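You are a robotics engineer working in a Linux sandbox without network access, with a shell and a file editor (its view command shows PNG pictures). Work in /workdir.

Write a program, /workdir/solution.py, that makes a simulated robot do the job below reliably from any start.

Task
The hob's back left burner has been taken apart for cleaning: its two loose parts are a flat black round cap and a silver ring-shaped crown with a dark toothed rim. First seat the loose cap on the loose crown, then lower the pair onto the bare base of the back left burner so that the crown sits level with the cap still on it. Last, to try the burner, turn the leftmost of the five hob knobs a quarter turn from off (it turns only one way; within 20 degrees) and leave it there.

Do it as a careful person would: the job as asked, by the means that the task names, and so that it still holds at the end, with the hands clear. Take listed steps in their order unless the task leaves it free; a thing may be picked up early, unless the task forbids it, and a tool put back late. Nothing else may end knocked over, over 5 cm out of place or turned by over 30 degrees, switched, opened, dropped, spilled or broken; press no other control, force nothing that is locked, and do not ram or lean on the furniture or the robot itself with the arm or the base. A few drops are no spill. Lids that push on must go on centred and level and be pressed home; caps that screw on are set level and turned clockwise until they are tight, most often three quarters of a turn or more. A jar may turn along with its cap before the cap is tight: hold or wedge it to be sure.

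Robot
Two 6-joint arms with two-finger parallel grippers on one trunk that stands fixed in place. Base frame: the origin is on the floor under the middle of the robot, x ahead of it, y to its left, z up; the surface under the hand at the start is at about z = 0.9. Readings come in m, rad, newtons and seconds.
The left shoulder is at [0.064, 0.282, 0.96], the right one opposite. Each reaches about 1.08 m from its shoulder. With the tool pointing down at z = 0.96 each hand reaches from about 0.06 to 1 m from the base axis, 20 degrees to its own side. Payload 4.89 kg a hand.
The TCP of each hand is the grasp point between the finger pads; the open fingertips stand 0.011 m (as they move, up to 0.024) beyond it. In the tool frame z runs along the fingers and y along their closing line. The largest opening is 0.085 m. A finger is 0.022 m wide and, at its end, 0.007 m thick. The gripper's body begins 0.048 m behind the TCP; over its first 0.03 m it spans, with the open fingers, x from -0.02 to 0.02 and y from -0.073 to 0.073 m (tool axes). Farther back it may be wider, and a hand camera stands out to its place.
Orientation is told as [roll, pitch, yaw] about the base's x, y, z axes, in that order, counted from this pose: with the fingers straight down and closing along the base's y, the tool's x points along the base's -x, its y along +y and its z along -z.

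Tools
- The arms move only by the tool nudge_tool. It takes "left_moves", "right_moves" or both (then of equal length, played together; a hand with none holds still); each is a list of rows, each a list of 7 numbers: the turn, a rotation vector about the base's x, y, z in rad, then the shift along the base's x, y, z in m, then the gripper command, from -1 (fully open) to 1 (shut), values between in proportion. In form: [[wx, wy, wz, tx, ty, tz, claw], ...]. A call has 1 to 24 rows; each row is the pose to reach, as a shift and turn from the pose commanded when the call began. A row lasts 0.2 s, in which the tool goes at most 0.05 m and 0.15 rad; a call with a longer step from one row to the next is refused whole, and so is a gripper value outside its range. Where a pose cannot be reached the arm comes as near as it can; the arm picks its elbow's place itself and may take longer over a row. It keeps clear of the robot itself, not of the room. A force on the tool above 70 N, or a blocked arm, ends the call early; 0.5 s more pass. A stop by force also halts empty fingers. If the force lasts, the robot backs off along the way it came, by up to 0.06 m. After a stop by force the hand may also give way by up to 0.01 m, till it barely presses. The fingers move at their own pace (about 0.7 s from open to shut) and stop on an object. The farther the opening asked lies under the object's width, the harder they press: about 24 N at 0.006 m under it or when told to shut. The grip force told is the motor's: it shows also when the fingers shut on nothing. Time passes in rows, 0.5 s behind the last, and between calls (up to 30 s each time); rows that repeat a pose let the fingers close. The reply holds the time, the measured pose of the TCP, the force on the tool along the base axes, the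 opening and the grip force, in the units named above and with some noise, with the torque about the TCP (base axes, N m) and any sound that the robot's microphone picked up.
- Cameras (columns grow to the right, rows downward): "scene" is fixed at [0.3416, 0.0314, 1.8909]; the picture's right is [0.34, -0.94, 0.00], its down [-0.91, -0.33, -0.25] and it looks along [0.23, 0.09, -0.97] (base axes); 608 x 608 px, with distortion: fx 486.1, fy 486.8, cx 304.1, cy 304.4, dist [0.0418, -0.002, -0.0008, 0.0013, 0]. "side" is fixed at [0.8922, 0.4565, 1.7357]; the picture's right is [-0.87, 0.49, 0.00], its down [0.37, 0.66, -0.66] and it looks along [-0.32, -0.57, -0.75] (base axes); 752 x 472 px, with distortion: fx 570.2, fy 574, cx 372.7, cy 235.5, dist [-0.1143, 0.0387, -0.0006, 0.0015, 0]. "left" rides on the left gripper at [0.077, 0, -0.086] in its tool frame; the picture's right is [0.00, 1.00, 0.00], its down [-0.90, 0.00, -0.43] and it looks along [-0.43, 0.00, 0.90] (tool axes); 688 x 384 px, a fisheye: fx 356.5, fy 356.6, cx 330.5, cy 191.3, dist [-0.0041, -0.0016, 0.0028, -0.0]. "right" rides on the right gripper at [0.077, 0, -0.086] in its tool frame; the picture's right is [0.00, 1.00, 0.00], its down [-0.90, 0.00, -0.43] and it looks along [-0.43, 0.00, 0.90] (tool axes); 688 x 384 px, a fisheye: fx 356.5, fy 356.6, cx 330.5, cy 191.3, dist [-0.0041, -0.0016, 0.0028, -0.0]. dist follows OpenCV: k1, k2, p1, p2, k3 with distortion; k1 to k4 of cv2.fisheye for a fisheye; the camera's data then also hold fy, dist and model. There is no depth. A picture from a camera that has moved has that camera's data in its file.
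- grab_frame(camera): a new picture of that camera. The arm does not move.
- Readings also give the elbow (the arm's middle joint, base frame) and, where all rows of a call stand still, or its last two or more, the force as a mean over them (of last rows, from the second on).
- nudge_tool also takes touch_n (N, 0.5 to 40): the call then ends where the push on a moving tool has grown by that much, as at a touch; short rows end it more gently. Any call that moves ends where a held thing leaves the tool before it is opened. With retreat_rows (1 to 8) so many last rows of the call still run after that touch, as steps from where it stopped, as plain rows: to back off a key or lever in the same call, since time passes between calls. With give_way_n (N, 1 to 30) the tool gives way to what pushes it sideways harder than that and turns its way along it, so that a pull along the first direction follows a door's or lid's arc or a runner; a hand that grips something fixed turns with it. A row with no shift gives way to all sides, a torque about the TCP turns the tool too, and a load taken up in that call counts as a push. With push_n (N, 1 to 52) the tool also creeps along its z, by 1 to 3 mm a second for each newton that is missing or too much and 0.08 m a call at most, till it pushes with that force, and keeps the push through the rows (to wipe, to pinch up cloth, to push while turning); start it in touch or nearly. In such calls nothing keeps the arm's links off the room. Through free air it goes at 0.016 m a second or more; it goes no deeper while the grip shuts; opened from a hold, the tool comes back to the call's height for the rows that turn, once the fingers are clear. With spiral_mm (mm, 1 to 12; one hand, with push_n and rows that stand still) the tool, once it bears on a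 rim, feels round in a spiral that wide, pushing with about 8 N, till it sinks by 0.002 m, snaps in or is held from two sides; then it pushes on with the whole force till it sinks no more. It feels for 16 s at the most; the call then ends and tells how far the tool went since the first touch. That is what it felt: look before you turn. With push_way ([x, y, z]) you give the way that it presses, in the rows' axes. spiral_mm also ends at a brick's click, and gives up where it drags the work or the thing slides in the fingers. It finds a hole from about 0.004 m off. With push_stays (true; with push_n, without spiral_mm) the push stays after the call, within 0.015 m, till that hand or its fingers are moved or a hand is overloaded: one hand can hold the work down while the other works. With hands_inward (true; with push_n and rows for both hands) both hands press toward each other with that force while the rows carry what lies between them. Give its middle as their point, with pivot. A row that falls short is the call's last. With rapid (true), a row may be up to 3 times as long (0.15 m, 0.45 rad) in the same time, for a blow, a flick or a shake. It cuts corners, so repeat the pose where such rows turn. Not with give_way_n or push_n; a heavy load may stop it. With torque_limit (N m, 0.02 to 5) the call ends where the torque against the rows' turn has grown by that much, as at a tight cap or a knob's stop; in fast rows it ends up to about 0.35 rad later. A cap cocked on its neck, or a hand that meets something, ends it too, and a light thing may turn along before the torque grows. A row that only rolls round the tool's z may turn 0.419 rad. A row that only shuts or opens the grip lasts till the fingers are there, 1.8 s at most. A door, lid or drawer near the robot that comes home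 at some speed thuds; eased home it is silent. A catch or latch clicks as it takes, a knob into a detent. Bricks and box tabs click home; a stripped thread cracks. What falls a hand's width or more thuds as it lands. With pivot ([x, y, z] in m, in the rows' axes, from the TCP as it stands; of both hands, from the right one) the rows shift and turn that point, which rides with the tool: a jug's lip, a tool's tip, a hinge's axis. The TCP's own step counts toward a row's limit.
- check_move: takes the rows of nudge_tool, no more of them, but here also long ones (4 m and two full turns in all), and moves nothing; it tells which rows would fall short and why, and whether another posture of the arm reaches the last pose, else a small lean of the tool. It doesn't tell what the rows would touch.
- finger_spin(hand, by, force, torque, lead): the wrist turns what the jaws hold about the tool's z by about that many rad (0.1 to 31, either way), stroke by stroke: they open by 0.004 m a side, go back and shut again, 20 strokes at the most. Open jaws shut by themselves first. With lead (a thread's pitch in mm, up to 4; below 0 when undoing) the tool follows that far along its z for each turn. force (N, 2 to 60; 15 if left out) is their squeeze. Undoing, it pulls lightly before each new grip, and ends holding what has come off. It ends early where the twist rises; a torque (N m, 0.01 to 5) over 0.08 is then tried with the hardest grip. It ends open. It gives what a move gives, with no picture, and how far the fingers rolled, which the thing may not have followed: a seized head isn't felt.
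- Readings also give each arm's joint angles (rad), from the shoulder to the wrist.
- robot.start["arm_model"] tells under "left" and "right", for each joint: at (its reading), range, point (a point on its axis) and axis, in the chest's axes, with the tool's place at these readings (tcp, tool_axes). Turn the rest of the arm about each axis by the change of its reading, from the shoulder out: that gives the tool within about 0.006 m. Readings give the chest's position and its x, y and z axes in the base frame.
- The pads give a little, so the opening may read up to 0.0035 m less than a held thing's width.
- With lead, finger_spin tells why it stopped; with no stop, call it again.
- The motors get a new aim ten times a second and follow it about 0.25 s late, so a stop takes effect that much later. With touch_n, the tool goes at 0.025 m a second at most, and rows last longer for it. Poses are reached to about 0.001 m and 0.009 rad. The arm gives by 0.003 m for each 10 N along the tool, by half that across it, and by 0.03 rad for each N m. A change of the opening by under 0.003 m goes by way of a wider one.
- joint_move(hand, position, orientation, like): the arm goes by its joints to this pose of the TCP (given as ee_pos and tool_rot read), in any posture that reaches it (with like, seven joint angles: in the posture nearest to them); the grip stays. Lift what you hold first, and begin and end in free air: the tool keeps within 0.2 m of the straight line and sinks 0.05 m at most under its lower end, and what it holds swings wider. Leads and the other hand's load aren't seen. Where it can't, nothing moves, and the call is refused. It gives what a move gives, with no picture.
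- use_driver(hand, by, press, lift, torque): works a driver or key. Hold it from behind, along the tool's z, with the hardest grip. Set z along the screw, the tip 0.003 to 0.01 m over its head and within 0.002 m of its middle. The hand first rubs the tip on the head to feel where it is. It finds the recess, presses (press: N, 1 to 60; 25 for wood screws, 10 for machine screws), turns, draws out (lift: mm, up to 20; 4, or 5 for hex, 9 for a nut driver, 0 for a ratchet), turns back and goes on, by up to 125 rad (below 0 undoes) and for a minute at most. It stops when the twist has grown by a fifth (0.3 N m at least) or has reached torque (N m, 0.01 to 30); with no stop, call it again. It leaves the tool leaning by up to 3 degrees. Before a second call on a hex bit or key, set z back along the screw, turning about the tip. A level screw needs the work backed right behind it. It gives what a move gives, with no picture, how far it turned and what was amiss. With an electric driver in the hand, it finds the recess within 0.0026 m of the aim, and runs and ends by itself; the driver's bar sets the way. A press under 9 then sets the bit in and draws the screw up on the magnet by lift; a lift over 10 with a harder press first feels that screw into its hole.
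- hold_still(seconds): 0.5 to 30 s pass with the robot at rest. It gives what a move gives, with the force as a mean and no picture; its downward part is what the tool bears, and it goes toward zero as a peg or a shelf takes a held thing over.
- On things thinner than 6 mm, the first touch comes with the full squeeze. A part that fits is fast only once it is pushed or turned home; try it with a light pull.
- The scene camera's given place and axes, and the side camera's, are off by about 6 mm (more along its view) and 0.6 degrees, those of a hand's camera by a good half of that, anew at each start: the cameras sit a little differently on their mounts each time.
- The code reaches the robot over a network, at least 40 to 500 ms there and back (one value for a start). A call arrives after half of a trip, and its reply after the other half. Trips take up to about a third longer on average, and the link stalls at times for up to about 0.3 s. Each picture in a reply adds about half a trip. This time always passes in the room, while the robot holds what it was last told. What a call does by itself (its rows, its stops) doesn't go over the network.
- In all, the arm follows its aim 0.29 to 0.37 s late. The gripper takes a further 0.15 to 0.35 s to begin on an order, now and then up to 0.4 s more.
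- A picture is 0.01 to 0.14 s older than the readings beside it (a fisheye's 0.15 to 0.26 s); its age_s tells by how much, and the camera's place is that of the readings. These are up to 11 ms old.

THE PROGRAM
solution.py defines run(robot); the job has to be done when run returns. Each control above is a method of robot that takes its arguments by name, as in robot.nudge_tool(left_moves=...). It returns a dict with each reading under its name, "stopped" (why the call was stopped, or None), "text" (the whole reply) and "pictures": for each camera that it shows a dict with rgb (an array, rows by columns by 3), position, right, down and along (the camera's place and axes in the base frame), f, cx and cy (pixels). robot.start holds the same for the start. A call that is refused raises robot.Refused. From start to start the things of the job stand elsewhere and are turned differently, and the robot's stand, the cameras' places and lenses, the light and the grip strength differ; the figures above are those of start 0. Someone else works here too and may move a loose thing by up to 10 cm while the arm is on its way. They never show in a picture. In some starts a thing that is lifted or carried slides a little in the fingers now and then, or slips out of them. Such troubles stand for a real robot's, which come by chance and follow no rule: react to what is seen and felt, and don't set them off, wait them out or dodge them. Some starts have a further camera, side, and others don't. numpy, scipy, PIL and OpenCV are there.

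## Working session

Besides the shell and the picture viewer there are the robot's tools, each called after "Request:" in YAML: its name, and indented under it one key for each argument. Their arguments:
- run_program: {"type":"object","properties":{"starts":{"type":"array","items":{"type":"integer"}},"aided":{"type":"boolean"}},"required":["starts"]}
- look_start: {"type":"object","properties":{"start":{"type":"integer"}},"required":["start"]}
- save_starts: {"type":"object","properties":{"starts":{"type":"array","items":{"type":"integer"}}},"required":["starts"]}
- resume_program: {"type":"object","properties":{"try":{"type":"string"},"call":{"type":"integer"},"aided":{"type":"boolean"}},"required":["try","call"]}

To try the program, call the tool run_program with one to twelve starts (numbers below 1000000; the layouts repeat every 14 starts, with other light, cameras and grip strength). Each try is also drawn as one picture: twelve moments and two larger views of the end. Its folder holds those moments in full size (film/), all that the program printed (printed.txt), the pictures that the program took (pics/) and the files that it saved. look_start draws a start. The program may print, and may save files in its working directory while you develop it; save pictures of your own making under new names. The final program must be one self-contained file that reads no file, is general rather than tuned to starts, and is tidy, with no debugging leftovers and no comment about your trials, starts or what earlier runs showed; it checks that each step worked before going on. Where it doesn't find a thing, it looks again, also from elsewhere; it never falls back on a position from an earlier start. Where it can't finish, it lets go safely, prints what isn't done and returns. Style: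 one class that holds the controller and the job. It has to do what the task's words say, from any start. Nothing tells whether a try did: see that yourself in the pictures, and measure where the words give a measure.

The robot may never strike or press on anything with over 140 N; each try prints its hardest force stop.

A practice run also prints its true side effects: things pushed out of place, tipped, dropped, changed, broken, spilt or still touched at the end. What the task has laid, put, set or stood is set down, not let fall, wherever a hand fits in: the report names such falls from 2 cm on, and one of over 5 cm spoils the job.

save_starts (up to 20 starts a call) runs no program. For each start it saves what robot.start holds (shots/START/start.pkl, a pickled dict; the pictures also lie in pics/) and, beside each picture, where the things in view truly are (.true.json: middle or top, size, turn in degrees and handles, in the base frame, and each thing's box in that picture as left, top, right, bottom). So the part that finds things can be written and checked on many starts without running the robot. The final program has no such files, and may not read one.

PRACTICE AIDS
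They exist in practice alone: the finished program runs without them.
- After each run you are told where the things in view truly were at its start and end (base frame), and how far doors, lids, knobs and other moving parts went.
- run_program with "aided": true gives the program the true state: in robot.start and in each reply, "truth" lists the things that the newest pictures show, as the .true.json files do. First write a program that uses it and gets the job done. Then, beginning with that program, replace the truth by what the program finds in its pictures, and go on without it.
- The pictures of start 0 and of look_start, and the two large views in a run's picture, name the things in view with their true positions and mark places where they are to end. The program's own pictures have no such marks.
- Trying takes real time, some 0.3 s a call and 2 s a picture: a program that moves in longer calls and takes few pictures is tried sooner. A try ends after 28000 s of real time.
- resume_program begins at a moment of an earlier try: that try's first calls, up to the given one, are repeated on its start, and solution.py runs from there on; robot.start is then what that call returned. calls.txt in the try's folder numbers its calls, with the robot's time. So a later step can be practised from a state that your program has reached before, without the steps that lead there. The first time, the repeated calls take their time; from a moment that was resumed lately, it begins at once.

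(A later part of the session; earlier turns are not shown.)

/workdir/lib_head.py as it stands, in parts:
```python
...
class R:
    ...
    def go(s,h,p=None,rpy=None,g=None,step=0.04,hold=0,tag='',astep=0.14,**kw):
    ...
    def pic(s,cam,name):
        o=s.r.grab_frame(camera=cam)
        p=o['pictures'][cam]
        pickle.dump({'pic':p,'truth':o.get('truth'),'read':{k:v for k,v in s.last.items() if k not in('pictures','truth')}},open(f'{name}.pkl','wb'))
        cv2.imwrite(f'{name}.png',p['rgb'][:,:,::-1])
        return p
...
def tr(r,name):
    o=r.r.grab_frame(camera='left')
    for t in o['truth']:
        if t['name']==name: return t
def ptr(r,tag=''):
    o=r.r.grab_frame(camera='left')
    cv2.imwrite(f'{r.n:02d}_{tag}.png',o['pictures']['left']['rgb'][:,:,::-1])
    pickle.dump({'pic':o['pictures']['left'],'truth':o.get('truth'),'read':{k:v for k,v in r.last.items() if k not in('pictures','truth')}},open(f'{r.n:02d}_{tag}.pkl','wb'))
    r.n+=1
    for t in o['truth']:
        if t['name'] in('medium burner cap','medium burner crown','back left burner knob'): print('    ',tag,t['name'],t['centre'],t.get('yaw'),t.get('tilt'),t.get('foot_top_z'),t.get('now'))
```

View /workdir/runs/005_start9/film.png

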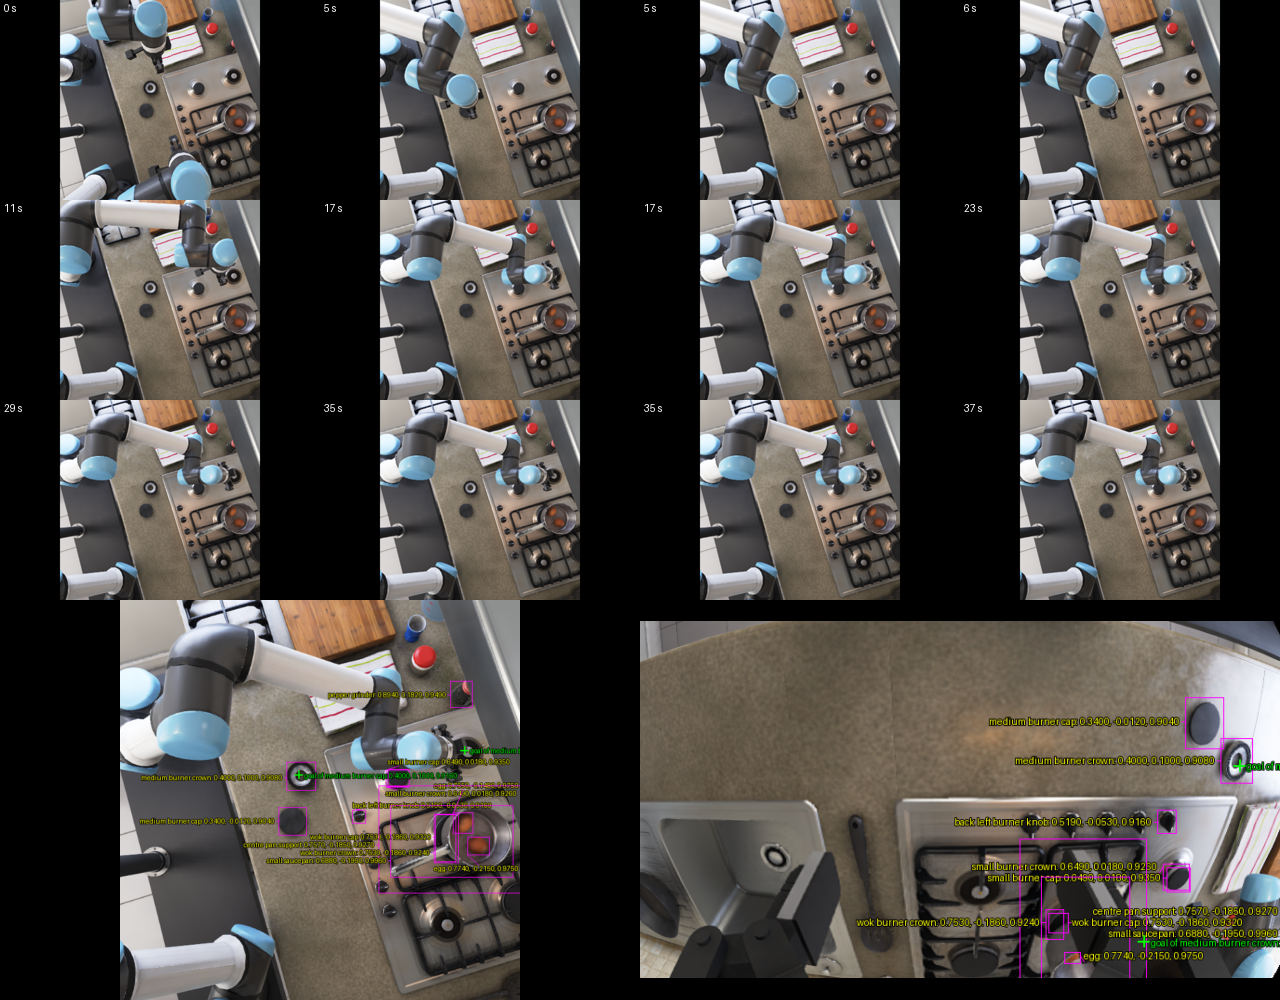

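```bash
cd /workdir; cat > vis0.py <<'E'
import numpy as np, cv2, pickle
from scipy.spatial.transform import Rotation as Rot
from scipy.optimize import least_squares
def load(p): return pickle.load(open(p,'rb'))
def frame(pic,mount=None):
    A=np.array([pic['right'],pic['down'],pic['along']],float); o=np.array(pic['position'],float)
    if mount is not None:
        o=o+A.T@mount[:3]; A=Rot.from_rotvec(mount[3:]).as_matrix()@A
    return o,A
def project(pic,P,mount=None):
    o,A=frame(pic,mount); c=(np.asarray(P)-o)@A.T
    k=np.asarray(pic.get('dist',[0]*5)); x,y,z=c[...,0],c[...,1],c[...,2]
    if pic.get('model')=='fisheye':
        r=np.hypot(x,y)+1e-12; t=np.arctan2(r,z); t2=t*t
        s=t*(1+t2*(k[0]+t2*(k[1]+t2*(k[2]+t2*k[3]))))/r; u,v=x*s,y*s
    else:
        x,y=x/z,y/z; r2=x*x+y*y; s=1+r2*(k[0]+r2*(k[1]+r2*k[4]))
        u=x*s+2*k[2]*x*y+k[3]*(r2+2*x*x); v=y*s+k[2]*(r2+2*y*y)+2*k[3]*x*y
    return np.stack([pic['cx']+pic['f']*u,pic['cy']+pic.get('fy',pic['f'])*v],-1)
def ortho(pic,x0,x1,y0,y1,z,res,mount=None):
    xs=np.arange(x1,x0,-res); ys=np.arange(y1,y0,-res)
    P=np.stack([*np.meshgrid(xs,ys,indexing='ij'),np.full((len(xs),len(ys)),z)],-1)
    uv=project(pic,P,mount).astype(np.float32)
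    return cv2.remap(pic['rgb'],uv[...,0],uv[...,1],cv2.INTER_CUBIC)
E
python3 - <<'E'
from vis0 import *
rows=[]
for s in [0,10,11]:
    row=[]
    for n,name,z,h in [('crown2','medium burner crown',0.915,.05),('crown4','medium burner crown',0.915,.05),('cap1','medium burner cap',0.907,.05),('base1',None,0.917,.05),('knob2','back left burner knob',0.917,.035)]:
        d=load(f'runs/005_start{s}/{n}.pkl')
        c=np.array(d['truth'][name]['centre']) if name else np.array(d['truth']['back left burner knob']['centre'])+[.335,.079,0]
        im=ortho(d['pic'],c[0]-h,c[0]+h,c[1]-h,c[1]+h,z,h/190)[:380,:380]
        row.append((255*(im/255.)**0.7).astype(np.uint8))
    rows.append(np.hstack(row))
cv2.imwrite('my/a.png',np.vstack(rows)[:,:,::-1])
rows=[]
for s in [0,5,10,11,13]:
    rows.append(np.vstack([ortho(load(f'runs/005_start{s}/{n}.pkl')['pic'],0.2,1.05,-0.5,0.4,0.91,0.0024) for n in ['scene','overA','overB','overC']]))
cv2.imwrite('my/b.png',np.hstack(rows)[:,:,::-1])
E
```

```text
(no output)
```

View /workdir/my/a.png

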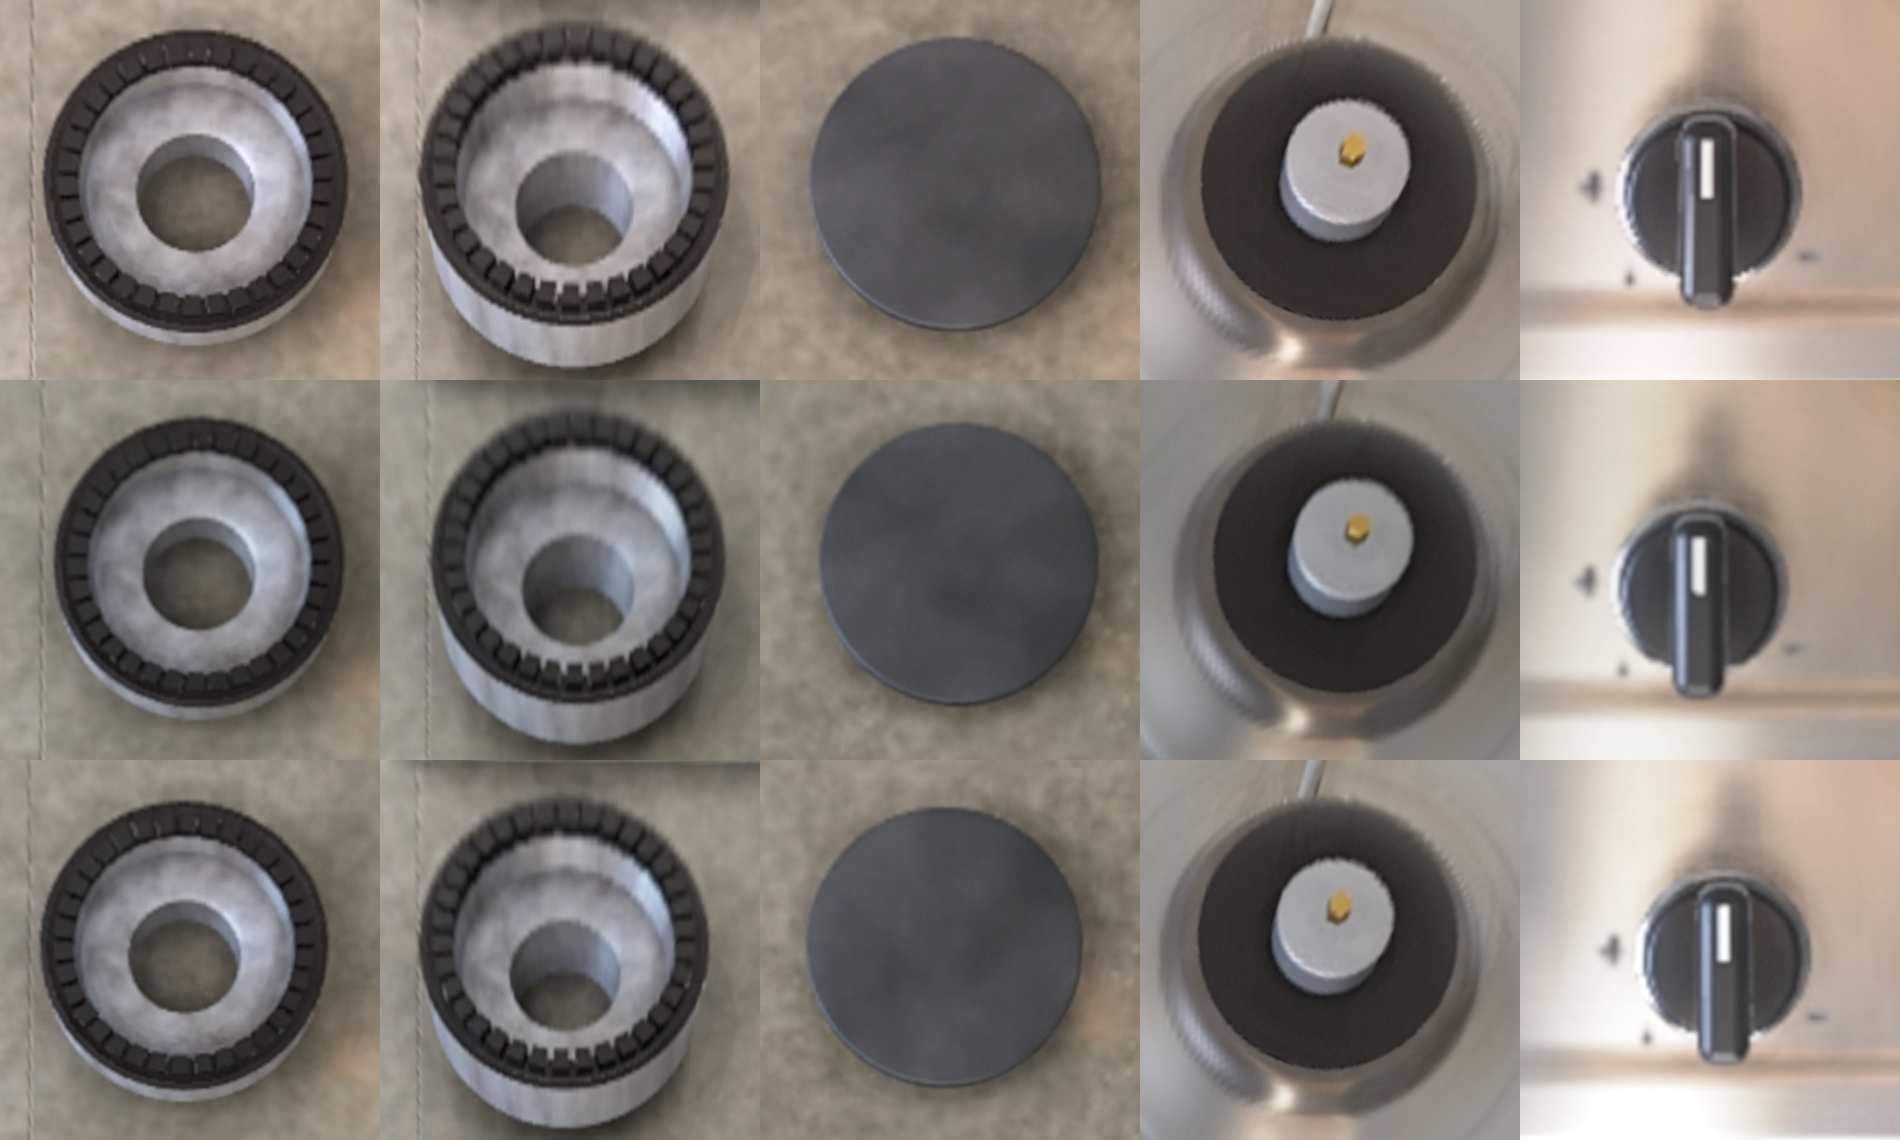

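View /workdir/my/b.png

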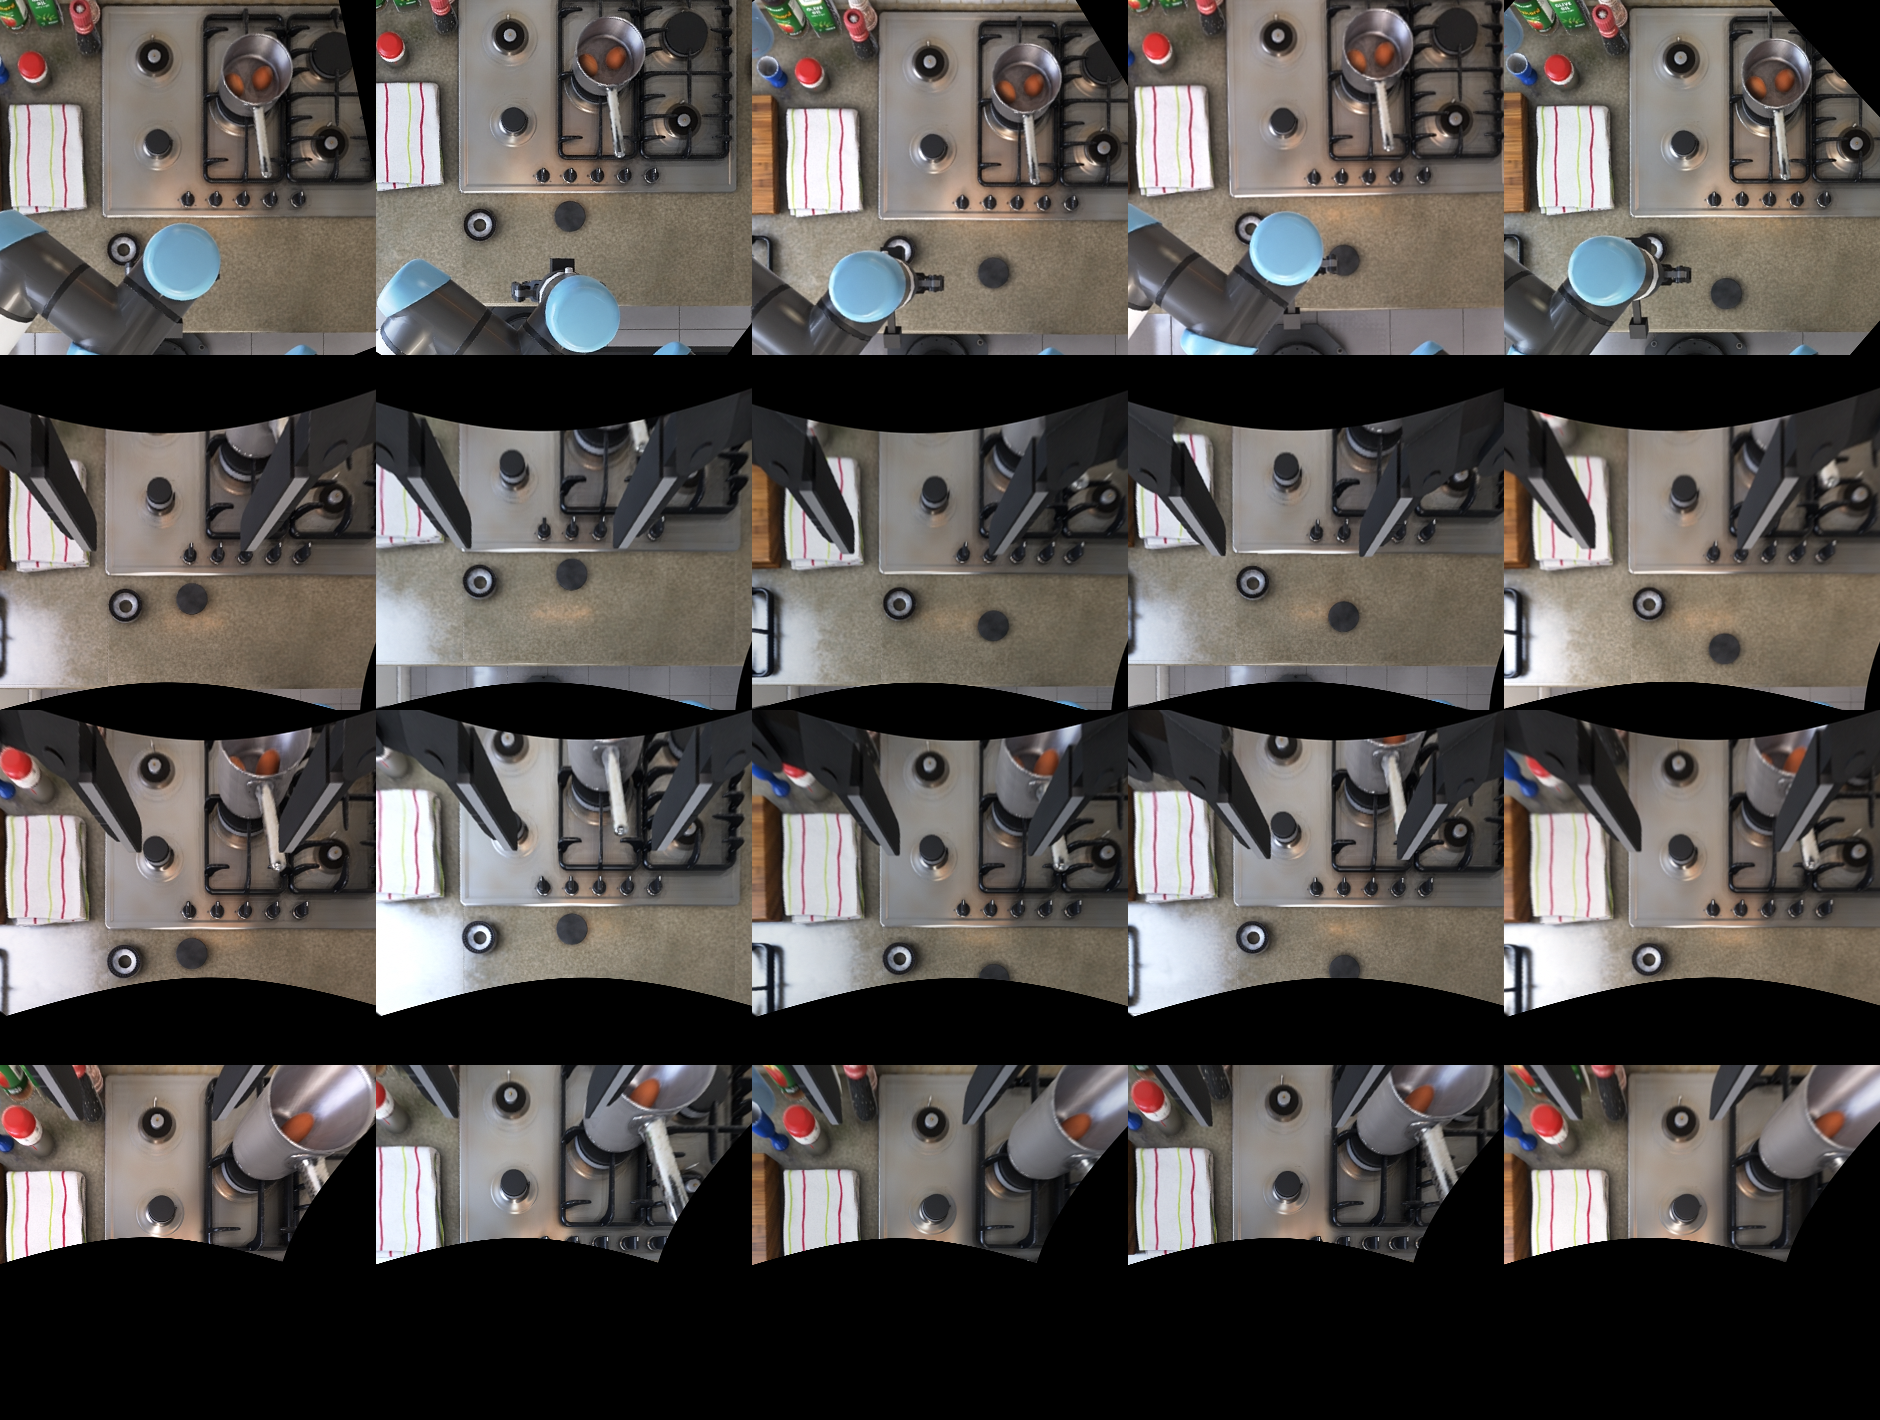

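```bash
cd /workdir; cat >> vis0.py <<'E'
from scipy.ndimage import map_coordinates, gaussian_filter1d
def rays(pic,uv):
    x=(uv[:,0]-pic['cx'])/pic['f']; y=(uv[:,1]-pic['cy'])/pic['fy']; k=pic['dist']
    d=np.hypot(x,y)+1e-12; t=d.copy()
    for _ in range(6):
        t2=t*t; t=d/(1+t2*(k[0]+t2*(k[1]+t2*(k[2]+t2*k[3]))))
    return np.stack([x/d*np.sin(t),y/d*np.sin(t),np.cos(t)],-1)
def edges(pic,mount,c,drum,span,N=90,gam=1.0):
    R,lo,hi,sg=drum
    o,A=frame(pic,mount)
    a=np.arange(N)*2*np.pi/N; u=np.stack([np.cos(a),np.sin(a),0*a],-1)
    near=np.einsum('ij,ij->i',u,o-(c+R*u))>0
    P=c+R*u+np.where(near,lo,hi)[:,None]*[0,0,1]
    t=np.cross([0,0,1],u)
    p=project(pic,P,mount); tt=project(pic,P+1e-4*t,mount)-p; tt/=np.linalg.norm(tt,axis=1)[:,None]
    n=np.stack([tt[:,1],-tt[:,0]],-1); sc=np.einsum('ij,ij->i',project(pic,P+1e-4*u,mount)-p,n)/1e-4
    n*=np.sign(sc)[:,None]; sc=abs(sc)
    s=np.arange(-span-1.5,span+1.51,0.25)
    q=p[:,None]+s[None,:,None]*n[:,None]
    g=(pic['rgb'].astype(np.float32).mean(2)/255+0.02)**gam
    prof=np.mean([map_coordinates(g,[q[...,1]+k*tt[:,None,1],q[...,0]+k*tt[:,None,0]],order=1,mode='nearest') for k in(-1,0,1)],0)
    d=sg*gaussian_filter1d(prof,2.5,axis=1,order=1)
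    dl=d/gaussian_filter1d(prof,6,axis=1)
    i=dl[:,6:-6].argmax(1)+6
    k=np.arange(N)
    for _ in range(5):
        i=np.clip(i+(d[k,i+1]>d[k,i]).astype(int)-((d[k,i-1]>d[k,i])&(d[k,i-1]>d[k,i+1])).astype(int),1,len(s)-2)
    f=0.5*(d[k,i-1]-d[k,i+1])/(d[k,i-1]-2*d[k,i]+d[k,i+1]-1e-12)
    uv=p+(s[i]+0.25*np.clip(f,-1,1))[:,None]*n
    H,W=g.shape
    ok=(dl[k,i]>0.02)&(uv[:,0]>3)&(uv[:,0]<W-4)&(uv[:,1]>3)&(uv[:,1]<H-4)
    return dict(uv=uv[ok],ray=rays(pic,uv[ok]),near=near[ok],sc=sc[ok],pic=pic,a=a[ok])
def resid(e,mount,c,drum):
    o,A=frame(e['pic'],mount); d=e['ray']@A
    z=c[2]+np.where(e['near'],drum[1],drum[2])
    X=o+d*((z-o[2])/d[:,2])[:,None]
    return (np.hypot(X[:,0]-c[0],X[:,1]-c[1])-drum[0])*e['sc']
E
cat > geo.py <<'E'
from vis0 import *
import sys
S=[0,5,10,11,13]
G={'cap':[0.038,0.003,0.0075,1],'rim':[0.0375,0.0135,0.015,1],'hole':[0.0155,0.009,0.009,1],'boss':[0.0155,0.017,0.022,-1],'disc':[0.035,0.017,0.017,1],'knob':[0.0175,0.010,0.016,1]}
obj={'cap':['cap'],'crown':['rim','hole'],'base':['boss','disc'],'knob':['knob']}
views={'cap':['cap0','cap1','cap2','cap3','cap4'],'crown':['crown0','crown1','crown2','crown3','crown4','crown5'],'base':['base0','base1','base2'],'knob':['knob0','knob1','knob2']}
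D={};C={};T={}
for s in S:
    for o,vs in views.items():
        for v in vs:
            if s==5 and v in('crown0','crown1'): continue
            d=load(f'runs/005_start{s}/{v}.pkl'); D[s,o,v]=d['pic']; t=d['truth']
            K=np.array(t['back left burner knob']['centre'])
            c={'cap':t['medium burner cap']['centre'],'crown':t['medium burner crown']['centre'],'knob':K,'base':K+[.335,.079,0]}[o]
            C[s,o]=np.array([c[0],c[1],0.9]); T[s,o]=C[s,o].copy()
M={s:np.zeros(6) for s in S}
for it,span in enumerate([16,10,6,3,2]):
    E=[(s,o,g,edges(p,M[s],C[s,o],G[g],span),v) for (s,o,v),p in D.items() for g in obj[o] if it>0 or o in('cap',) or g=='rim']
    keys=list(C); gk=list(G)
    def unpack(x):
        m={s:x[6*i:6*i+6] for i,s in enumerate(S)}; k=6*len(S)
        c={q:np.r_[x[k+2*i:k+2*i+2],0.9] for i,q in enumerate(keys)}; k+=2*len(keys)
        g={q:[*x[k+3*i:k+3*i+3],G[q][3]] for i,q in enumerate(gk)}
        for q in('hole','disc'): g[q][2]=g[q][1]
        return m,c,g
    x0=np.r_[np.concatenate([M[s] for s in S]),np.concatenate([C[q][:2] for q in keys]),np.concatenate([G[q][:3] for q in gk])]
    def f(x):
        m,c,g=unpack(x)
        return np.concatenate([resid(e,m[s],c[s,o],g[q])*(0.3 if q in('knob','disc') else 1) for s,o,q,e,v in E]+[m[s]/np.array([.004]*3+[.006]*3)*0.5 for s in S]+[(x-x0)[6*len(S):]*(100 if it>1 else 300)])
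    r=least_squares(f,x0,loss='cauchy',f_scale=max(0.4,span/6),x_scale=1e-3,max_nfev=25)
    M,C,G=unpack(r.x)
for q in G: print(q,np.round(np.array(G[q][:3])*1e3,2), 'med|res| px',np.round(np.median(abs(np.concatenate([resid(e,M[s],C[s,o],G[g]) for s,o,g,e,v in E if g==q]))),2))
for s in S: print(s,np.round(M[s]*1e3,1),{o:np.round((C[s,o]-T[s,o])[:2]*1e3,1).tolist() for o in obj})
pickle.dump((M,C,G),open('my/geo.pkl','wb'))
E
time python3 geo.py
```

```text
cap [37.36  3.14  6.45] med|res| px 0.24
rim [38.73 14.89 14.67] med|res| px 0.17
hole [15.66  9.15  9.15] med|res| px 0.17
boss [14.66 16.89 21.71] med|res| px 0.27
disc [34.79 17.21 17.21] med|res| px 0.64
knob [15.29  8.71 14.94] med|res| px 0.41
0 [ 0.9 -3.6  4.6  7.4  0.7  1.3] {'cap': [-0.6, -0.3], 'crown': [-0.6, -0.4], 'base': [-0.5, -0.2], 'knob': [-0.6, -0.4]}
5 [-0.4 -3.2  1.3 -6.9 -4.2 -0.4] {'cap': [0.3, 0.7], 'crown': [-0.4, 0.8], 'base': [0.1, 0.8], 'knob': [0.2, 0.7]}
10 [ 0.9 -2.2 -3.  -3.4 -7.2  4.4] {'cap': [-0.7, -0.2], 'crown': [-0.6, -0.2], 'base': [-0.8, -0.1], 'knob': [-0.8, 0.1]}
11 [-2.4 -0.2 -3.5 -6.2 -1.7  4. ] {'cap': [0.3, -0.4], 'crown': [0.3, -0.4], 'base': [0.4, -0.2], 'knob': [0.1, -0.3]}
13 [-3.2 -3.5  1.4  0.1 -4.   1.4] {'cap': [-0.5, 0.2], 'crown': [-0.4, 0.3], 'base': [-0.5, 0.5], 'knob': [-0.4, 0.5]}
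real	0m47.883s
user	0m53.311s
sys	0m0.719s
```

```bash
cd /workdir; cat lib_head.py > solution.py; cat >> solution.py <<'E'
import sys,io,contextlib
def run(robot):
    with open('log.txt','w') as f, contextlib.redirect_stdout(f): work(robot)
def work(robot):
    r=R(robot); h='left'
    r.go('right',[0.36,-0.33,1.32])
    r.go(h,[0.47,0.02,1.1])
    c=tr(r,'medium burner cap')['centre']
    r.go(h,[c[0],c[1],0.97],hold=1)
    c=tr(r,'medium burner cap')['centre']
    r.go(h,[c[0],c[1],0.916],hold=2,step=0.01)
    r.go(h,g=1,hold=3,tag='shut')
    r.go(h,[c[0],c[1],0.94],hold=1,step=0.01); ptr(r,'caplift')
    k=tr(r,'medium burner crown')['centre']
    r.go(h,[k[0],k[1],0.94],hold=2,step=0.02); ptr(r,'over')
    for dx,dy in [(1,0),(2,0),(3,0),(4,0),(0,2),(0,-3),(6,0),(0,0)]:
        k=tr(r,'medium burner crown')['centre']
        r.go(h,[k[0]+dx/1e3,k[1]+dy/1e3,0.937],hold=1,step=0.005)
        r.go(h,[k[0]+dx/1e3,k[1]+dy/1e3,0.925],step=0.001,touch_n=4,tag=f'CAP {dx} {dy}'); ptr(r,f'seat{dx}_{dy}')
        if (dx,dy)!=(0,0): r.go(h,r.p[h]+[0,0,0.007],step=0.005)
    r.go(h,g=-1,hold=2,tag='open')
    k=tr(r,'medium burner crown')['centre']
    r.go(h,[k[0],k[1],0.97],hold=2,step=0.02); ptr(r,'up')
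    r.go(h,[k[0],k[1],0.96],[0,-0.5,0],hold=2,step=0.02)
    r.go(h,[k[0]-0.004,k[1],0.921],hold=2,step=0.005,tag='down')
    r.go(h,g=1,hold=3,tag='shut'); ptr(r,'pairshut')
    r.go(h,[k[0],k[1],0.965],hold=1,step=0.01); ptr(r,'pairlift')
    r.go(h,[0.9,0.026,0.965],hold=2,step=0.02); ptr(r,'pairover')
    for dx,dy in [(-1,0),(-2,0),(-3,0),(-4,0),(2,0),(3,0),(0,2),(0,3),(0,-2),(0,-3),(0,5),(0,0)]:
        r.go(h,[0.9+dx/1e3,0.026+dy/1e3,0.95],hold=1,step=0.005)
        r.go(h,[0.9+dx/1e3,0.026+dy/1e3,0.932],step=0.001,touch_n=4,tag=f'PAIR {dx} {dy}'); ptr(r,f'pseat{dx}_{dy}')
        if (dx,dy)!=(0,0): r.go(h,r.p[h]+[0,0,0.007],step=0.005)
    r.go(h,g=-1,hold=2,tag='open')
    r.go(h,[0.88,0.026,0.99],hold=2,step=0.01); ptr(r,'up')
E
```

```text
(no output)
```

Request:
run_program:
  starts: [0]
  aided: true

```text
start 0: the program ran to its end; ended at 137 s after 114 calls; force stops 0; side effects: none; picture: runs/006_start0/film.png
truly, at the start (base frame, m): medium burner cap middle [0.469, -0.058, 0.904], turned 27.0 degrees; back left burner crown top [0.45, 0.1, 0.916], turned -90.0 degrees; medium burner crown middle [0.45, 0.1, 0.908], turned -90.0 degrees; back left burner knob middle [0.569, -0.053, 0.916], turned to 0.0 degrees (shut 0.0, open 150.0); striped tea towel middle [0.666, 0.28, 0.911]; middle burner knob middle [0.569, -0.185, 0.916], turned to 0.0 degrees (shut 0.0, open 150.0); front left burner knob middle [0.569, -0.119, 0.916], turned to 0.0 degrees (shut 0.0, open 150.0); front right burner knob middle [0.569, -0.251, 0.916], turned to 0.0 degrees (shut 0.0, open 150.0); back right burner knob middle [0.569, -0.317, 0.916], turned to 0.0 degrees (shut 0.0, open 150.0); kitchen timer dial middle [0.865, 0.305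, 0.948], turned to 0.0 degrees (shut 0.0, open 355.0); kitchen timer middle [0.865, 0.305, 0.917], turned -75.0 degrees; small burner cap middle [0.698, 0.018, 0.935], turned -90.0 degrees; bamboo chopping board middle [0.675, 0.585, 0.916], turned -88.0 degrees; small burner crown middle [0.698, 0.019, 0.926], turned -90.0 degrees; egg cup middle [0.87, 0.395, 0.931], turned -90.0 degrees; pepper grinder head middle [0.944, 0.183, 1.014], turned to 0.0 degrees (shut 0.0, open 360.0)
truly, at the end (base frame, m): medium burner cap middle [0.905, 0.027, 0.935], turned 33.0 degrees; back left burner crown top [0.905, 0.026, 0.934], turned -80.0 degrees; medium burner crown middle [0.905, 0.026, 0.926], turned -80.0 degrees; back left burner knob middle [0.569, -0.053, 0.916], turned to 0.0 degrees (shut 0.0, open 150.0); pepper grinder head middle [0.944, 0.183, 1.014], turned to 0.0 degrees (shut 0.0, open 360.0); pepper grinder middle [0.944, 0.183, 0.949], turned -105.0 degrees; egg middle [0.805, -0.148, 0.975], turned 42.0 degrees; small burner cap middle [0.698, 0.018, 0.935], turned -90.0 degrees; small burner crown middle [0.698, 0.019, 0.926], turned -90.0 degrees; salt grinder head middle [1.013, 0.184, 1.014], turned to -0.0 degrees (shut 0.0, open 360.0); salt grinder middle [1.013, 0.184, 0.949], turned -70.0 degrees; wok burner cap middle [0.804, -0.186, 0.932], turned -90.0 degrees; small saucepan middle [0.739, -0.194, 0.996], turned -175.0 degrees; centre pan support middle [0.807, -0.185, 0.927], turned -90.0 degrees; wok burner crown middle [0.804, -0.185, 0.924], turned -90.0 degrees; egg middle [0.824, -0.214, 0.975], turned 148.0 degrees
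truly, parts that move: back left burner knob turns from 0 (shut) to 150 (open) degrees: 0 at the start, 0 to 0 on the way, 0 at the end; middle burner knob turns from 0 (shut) to 150 (open) degrees: 0 at the start, 0 to 0 on the way, 0 at the end; front left burner knob turns from 0 (shut) to 150 (open) degrees: 0 at the start, 0 to 0 on the way, 0 at the end; front right burner knob turns from 0 (shut) to 150 (open) degrees: 0 at the start, 0 to 0 on the way, 0 at the end; back right burner knob turns from 0 (shut) to 150 (open) degrees: 0 at the start, 0 to 0 on the way, 0 at the end; kitchen timer dial turns from 0 (shut) to 355 (open) degrees: 0 at the start, 0 to 0 on the way, 0 at the end; pepper grinder head turns from 0 (shut) to 360 (open) degrees: 0 at the start, 0 to 0 on the way, 0 at the end; salt grinder head turns from 0 (shut) to 360 (open) degrees: -0 at the start, -0 to -0 on the way, -0 at the end
```

```bash
cd /workdir/runs/006_start0; grep -E -A2 "^(CAP|PAIR|shut)" log.txt | grep -v "^--" | sed 's/stop stopped.*/S/; s/medium burner//' | cut -c1-150
```

```text
shut t 10.6 [0.4698, -0.058, 0.9162] [0.0, 0.0, 0.0] F [-0.4, 0.7, 0.1] T [-0.02, -0.02, -0.04] op 0.0753 24.2 stop None
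 t 12.1 [0.4688, -0.0582, 0.9402] [0.0, 0.0, 0.0] F [-0.3, 0.4, -0.8] T [0.04, 0.0, -0.01] op 0.0752 22.5 stop None
     caplift  cap [0.468, -0.058, 0.928] 24.0 0 [0.924, 0.932] None
CAP 1 0 t 19.1 [0.4512, 0.099, 0.93] [0.0, 0.0, 0.0] F [-0.7, -0.2, -0.5] T [0.01, 0.03, 0.0] op 0.0752 23.0 S
     seat1_0  cap [0.451, 0.099, 0.917] 24.0 0 [0.913, 0.921] None
     seat1_0  crown [0.45, 0.1, 0.908] -90.0 0 [0.9, 0.916] None
CAP 2 0 t 23.4 [0.4521, 0.1006, 0.9328] [0.0, -0.002, 0.0] F [0.0, 0.5, -0.3] T [0.0, -0.04, -0.02] op 0.0752 22.9 S
     seat2_0  cap [0.452, 0.101, 0.92] 24.0 0 [0.916, 0.924] None
     seat2_0  crown [0.45, 0.1, 0.908] -90.0 0 [0.9, 0.916] None
CAP 3 0 t 28.1 [0.4522, 0.1002, 0.9326] [0.0, 0.0, 0.0] F [0.6, 0.9, 0.4] T [0.02, 0.01, -0.01] op 0.0752 22.4 S
     seat3_0  cap [0.452, 0.1, 0.92] 24.0 1 [0.915, 0.925] None
     seat3_0  crown [0.45, 0.1, 0.908] -90.0 0 [0.9, 0.916] None
CAP 4 0 t 33.0 [0.4547, 0.1, 0.9326] [0.0, -0.002, 0.0] F [0.3, -0.1, 1.8] T [0.03, -0.01, 0.01] op 0.0752 23.2 S
     seat4_0  cap [0.454, 0.1, 0.92] 24.0 1 [0.915, 0.925] None
     seat4_0  crown [0.45, 0.1, 0.908] -90.0 0 [0.9, 0.916] None
CAP 0 2 t 37.9 [0.4494, 0.1014, 0.9329] [0.0, 0.0, 0.0] F [0.6, -0.1, 0.4] T [0.01, -0.01, -0.05] op 0.0752 23.1 S
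     seat0_2  cap [0.449, 0.102, 0.92] 24.0 0 [0.916, 0.924] None
     seat0_2  crown [0.45, 0.1, 0.908] -90.0 0 [0.9, 0.916] None
CAP 0 -3 t 42.9 [0.4507, 0.0973, 0.9329] [-0.002, 0.0, 0.0] F [-0.4, 0.4, 0.1] T [-0.01, -0.02, 0.06] op 0.0752 22.7 S
     seat0_-3  cap [0.45, 0.097, 0.92] 24.0 0 [0.916, 0.924] None
     seat0_-3  crown [0.45, 0.1, 0.908] -90.0 0 [0.9, 0.916] None
CAP 6 0 t 47.7 [0.4549, 0.1004, 0.9328] [0.0, 0.0, 0.0] F [-0.3, -0.2, -0.2] T [-0.02, -0.02, -0.05] op 0.0752 23.3 S
     seat6_0  cap [0.454, 0.1, 0.92] 24.0 0 [0.916, 0.924] None
     seat6_0  crown [0.45, 0.1, 0.908] -90.0 0 [0.9, 0.916] None
CAP 0 0 t 53.1 [0.4504, 0.0997, 0.9301] [0.0, 0.002, 0.0] F [-0.2, -0.4, -0.3] T [0.0, 0.05, 0.0] op 0.0752 23.0 S
     seat0_0  cap [0.45, 0.1, 0.917] 24.0 0 [0.913, 0.921] None
     seat0_0  crown [0.45, 0.1, 0.908] -90.0 0 [0.9, 0.916] None
shut t 63.1 [0.4461, 0.1003, 0.9208] [-0.003, -0.501, 0.0] F [0.6, 0.3, 0.4] T [-0.01, -0.01, -0.01] op 0.0791 24.1 stop None
     pairshut  cap [0.45, 0.1, 0.917] 24.0 0 [0.913, 0.921] None
     pairshut  crown [0.45, 0.1, 0.908] -90.0 0 [0.9, 0.916] None
PAIR -1 0 t 77.3 [0.8993, 0.0264, 0.9381] [-0.003, -0.503, 0.0] F [-0.2, -0.1, 1.0] T [0.02, -0.04, 0.0] op 0.0791 23.8 S
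     pseat-1_0  cap [0.903, 0.026, 0.935] 24.0 0 [0.931, 0.939] None
     pseat-1_0  crown [0.903, 0.026, 0.926] -90.0 0 [0.917, 0.934] None
PAIR -2 0 t 82.9 [0.8984, 0.0262, 0.9411] [-0.004, -0.503, 0.0] F [0.3, -0.2, 1.4] T [0.0, -0.02, 0.0] op 0.0791 23.4 S
     pseat-2_0  cap [0.901, 0.026, 0.937] 24.0 5 [0.929, 0.946] None
     pseat-2_0  crown [0.902, 0.026, 0.928] -90.0 5 [0.917, 0.94] None
PAIR -3 0 t 88.1 [0.8973, 0.0257, 0.9406] [-0.003, -0.501, 0.0] F [3.7, -0.1, -0.6] T [0.02, -0.02, 0.02] op 0.0785 23.6 S
     pseat-3_0  cap [0.901, 0.026, 0.936] 31.0 3 [0.929, 0.943] None
     pseat-3_0  crown [0.902, 0.026, 0.927] -85.0 3 [0.917, 0.938] None
PAIR -4 0 t 93.6 [0.8953, 0.0261, 0.9422] [-0.002, -0.503, 0.0] F [0.8, 1.3, 0.1] T [0.02, -0.04, -0.02] op 0.0785 22.8 S
     pseat-4_0  cap [0.899, 0.026, 0.938] 31.0 6 [0.928, 0.947] None
     pseat-4_0  crown [0.901, 0.026, 0.929] -85.0 6 [0.916, 0.941] None
PAIR 2 0 t 98.9 [0.9023, 0.0261, 0.9444] [-0.003, -0.501, 0.0] F [0.3, 0.1, -2.8] T [-0.04, 0.02, 0.01] op 0.0785 22.9 S
     pseat2_0  cap [0.907, 0.026, 0.94] 31.0 5 [0.932, 0.948] None
     pseat2_0  crown [0.907, 0.026, 0.931] -85.0 5 [0.919, 0.943] None
PAIR 3 0 t 104.0 [0.9025, 0.0261, 0.9428] [-0.002, -0.501, 0.0] F [-0.7, 0.3, -0.5] T [0.06, 0.01, -0.01] op 0.0785 22.5 S
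     pseat3_0  cap [0.907, 0.026, 0.939] 31.0 5 [0.931, 0.946] None
     pseat3_0  crown [0.907, 0.026, 0.929] -85.0 5 [0.917, 0.941] None
PAIR 0 2 t 109.7 [0.8999, 0.0275, 0.9398] [-0.002, -0.502, 0.0] F [1.0, -0.2, 0.9] T [0.09, -0.07, -0.01] op 0.0785 22.6 S
     pseat0_2  cap [0.904, 0.027, 0.935] 31.0 1 [0.93, 0.94] None
     pseat0_2  crown [0.905, 0.027, 0.926] -84.0 1 [0.917, 0.935] None
PAIR 0 3 t 114.4 [0.9002, 0.0295, 0.9436] [-0.003, -0.501, 0.0] F [0.4, -0.5, -0.8] T [-0.04, 0.0, 0.01] op 0.0785 23.5 S
     pseat0_3  cap [0.905, 0.029, 0.939] 31.0 1 [0.934, 0.945] None
     pseat0_3  crown [0.905, 0.029, 0.93] -84.0 1 [0.921, 0.94] None
PAIR 0 -2 t 119.6 [0.8995, 0.0243, 0.9438] [-0.002, -0.502, 0.0] F [0.0, 0.4, 0.4] T [0.05, 0.01, -0.02] op 0.0785 22.9 S
     pseat0_-2  cap [0.904, 0.024, 0.939] 31.0 1 [0.934, 0.945] None
     pseat0_-2  crown [0.904, 0.024, 0.93] -84.0 1 [0.921, 0.94] None
PAIR 0 -3 t 124.1 [0.901, 0.0222, 0.9462] [-0.003, -0.501, 0.0] F [-0.1, 0.3, 0.5] T [0.0, 0.01, 0.01] op 0.0763 23.6 S
     pseat0_-3  cap [0.907, 0.022, 0.939] 33.0 1 [0.935, 0.944] None
     pseat0_-3  crown [0.908, 0.022, 0.93] -80.0 1 [0.921, 0.939] None
PAIR 0 5 t 128.7 [0.8995, 0.0312, 0.9469] [-0.005, -0.501, 0.002] F [0.6, -0.4, 1.6] T [-0.03, -0.03, 0.04] op 0.0763 23.7 S
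     pseat0_5  cap [0.906, 0.031, 0.94] 33.0 1 [0.935, 0.944] None
     pseat0_5  crown [0.906, 0.031, 0.931] -80.0 1 [0.922, 0.94] None
PAIR 0 0 t 133.5 [0.9002, 0.0264, 0.9448] [-0.003, -0.501, 0.0] F [0.1, -0.2, 1.1] T [0.08, 0.02, 0.01] op 0.0763 24.1 S
     pseat0_0  cap [0.907, 0.027, 0.938] 33.0 5 [0.929, 0.946] None
     pseat0_0  crown [0.907, 0.026, 0.928] -80.0 5 [0.916, 0.941] None
```

```bash
cd /workdir; cat lib_head.py > solution.py; cat >> solution.py <<'E'
import sys,io,contextlib
def run(robot):
    with open('log.txt','w') as f, contextlib.redirect_stdout(f): work(robot)
def work(robot):
    r=R(robot); h='left'
    r.go('right',[0.36,-0.33,1.32])
    def mv(d,tag,n=1,hold=0,**kw):
        d=np.array(d,float)
        rows=[[0,0,0,*map(float,d*min(1,(i+1)/n)),-1] for i in range(n+hold)]
        r.last=robot.nudge_tool(left_moves=rows,**kw); r.p[h]=r.p[h]+d
        e=np.array(r.last['left_ee_pos'])-r.p[h]
        print('X',tag,np.round(d*1e3,1),'meas-cmd',np.round(e*1e3,1),'meas-goal',np.round((np.array(r.last['left_ee_pos'])-G)[:2]*1e3,1),r.last['left_tool_rot'])
    for G,rpy in [(np.array([0.45,0.0,1.05]),[0,0,0]),(np.array([0.9,0.026,1.03]),[0,-0.5,0])]:
        r.go(h,G,rpy,hold=1)
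        for rep in range(3):
            for i in range(3):
                e=G-np.array(r.last['left_ee_pos']); e[2]=0
                mv(e,'corr')
            mv([0,0,-0.001],'dn');mv([0,0,-0.002],'dn');mv([0,0,-0.003],'dn',n=3,touch_n=4);mv([0,0,-0.008],'dn',n=8,touch_n=4);mv([0,0,-0.008],'dn',n=2,touch_n=4)
            mv([0,0,0],'zero')
            mv([0,0,0.022],'up',n=2,hold=1)
E
```

```text
(no output)
```

Request:
run_program:
  starts: [0]
  aided: true

```text
start 0: the program ran to its end; ended at 77 s after 63 calls; force stops 0; side effects: none; picture: runs/007_start0/film.png
truly, at the start (base frame, m): medium burner cap middle [0.469, -0.058, 0.904], turned 27.0 degrees; back left burner crown top [0.45, 0.1, 0.916], turned -90.0 degrees; medium burner crown middle [0.45, 0.1, 0.908], turned -90.0 degrees; back left burner knob middle [0.569, -0.053, 0.916], turned to 0.0 degrees (shut 0.0, open 150.0); striped tea towel middle [0.666, 0.28, 0.911]; middle burner knob middle [0.569, -0.185, 0.916], turned to 0.0 degrees (shut 0.0, open 150.0); front left burner knob middle [0.569, -0.119, 0.916], turned to 0.0 degrees (shut 0.0, open 150.0); front right burner knob middle [0.569, -0.251, 0.916], turned to 0.0 degrees (shut 0.0, open 150.0); back right burner knob middle [0.569, -0.317, 0.916], turned to 0.0 degrees (shut 0.0, open 150.0); kitchen timer dial middle [0.865, 0.305, 0.948], turned to 0.0 degrees (shut 0.0, open 355.0); kitchen timer middle [0.865, 0.305, 0.917], turned -75.0 degrees; small burner cap middle [0.698, 0.018, 0.935], turned -90.0 degrees; bamboo chopping board middle [0.675, 0.585, 0.916], turned -88.0 degrees; small burner crown middle [0.698, 0.019, 0.926], turned -90.0 degrees; egg cup middle [0.87, 0.395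, 0.931], turned -90.0 degrees; pepper grinder head middle [0.944, 0.183, 1.014], turned to 0.0 degrees (shut 0.0, open 360.0)
truly, at the end (base frame, m): medium burner cap middle [0.469, -0.058, 0.904], turned 27.0 degrees; back left burner crown top [0.45, 0.1, 0.916], turned -90.0 degrees; medium burner crown middle [0.45, 0.1, 0.908], turned -90.0 degrees; back left burner knob middle [0.569, -0.053, 0.916], turned to 0.0 degrees (shut 0.0, open 150.0); pepper grinder head middle [0.944, 0.183, 1.014], turned to 0.0 degrees (shut 0.0, open 360.0); pepper grinder middle [0.944, 0.183, 0.949], turned -105.0 degrees; salt grinder head middle [1.013, 0.184, 1.014], turned to -0.0 degrees (shut 0.0, open 360.0); egg middle [0.805, -0.148, 0.975], turned 42.0 degrees; salt grinder middle [1.013, 0.184, 0.949], turned -70.0 degrees; small burner cap middle [0.698, 0.018, 0.935], turned -90.0 degrees; small burner crown middle [0.698, 0.019, 0.926], turned -90.0 degrees; small saucepan middle [0.739, -0.194, 0.996], turned -175.0 degrees; wok burner cap middle [0.804, -0.186, 0.932], turned -90.0 degrees; centre pan support middle [0.807, -0.185, 0.927], turned -90.0 degrees; wok burner crown middle [0.804, -0.185, 0.924], turned -90.0 degrees; egg middle [0.824, -0.214, 0.975], turned 148.0 degrees
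truly, parts that move: back left burner knob turns from 0 (shut) to 150 (open) degrees: 0 at the start, 0 to 0 on the way, 0 at the end; middle burner knob turns from 0 (shut) to 150 (open) degrees: 0 at the start, 0 to 0 on the way, 0 at the end; front left burner knob turns from 0 (shut) to 150 (open) degrees: 0 at the start, 0 to 0 on the way, 0 at the end; front right burner knob turns from 0 (shut) to 150 (open) degrees: 0 at the start, 0 to 0 on the way, 0 at the end; back right burner knob turns from 0 (shut) to 150 (open) degrees: 0 at the start, 0 to 0 on the way, 0 at the end; kitchen timer dial turns from 0 (shut) to 355 (open) degrees: 0 at the start, 0 to 0 on the way, 0 at the end; pepper grinder head turns from 0 (shut) to 360 (open) degrees: 0 at the start, 0 to 0 on the way, 0 at the end; salt grinder head turns from 0 (shut) to 360 (open) degrees: -0 at the start, -0 to -0 on the way, -0 at the end
```

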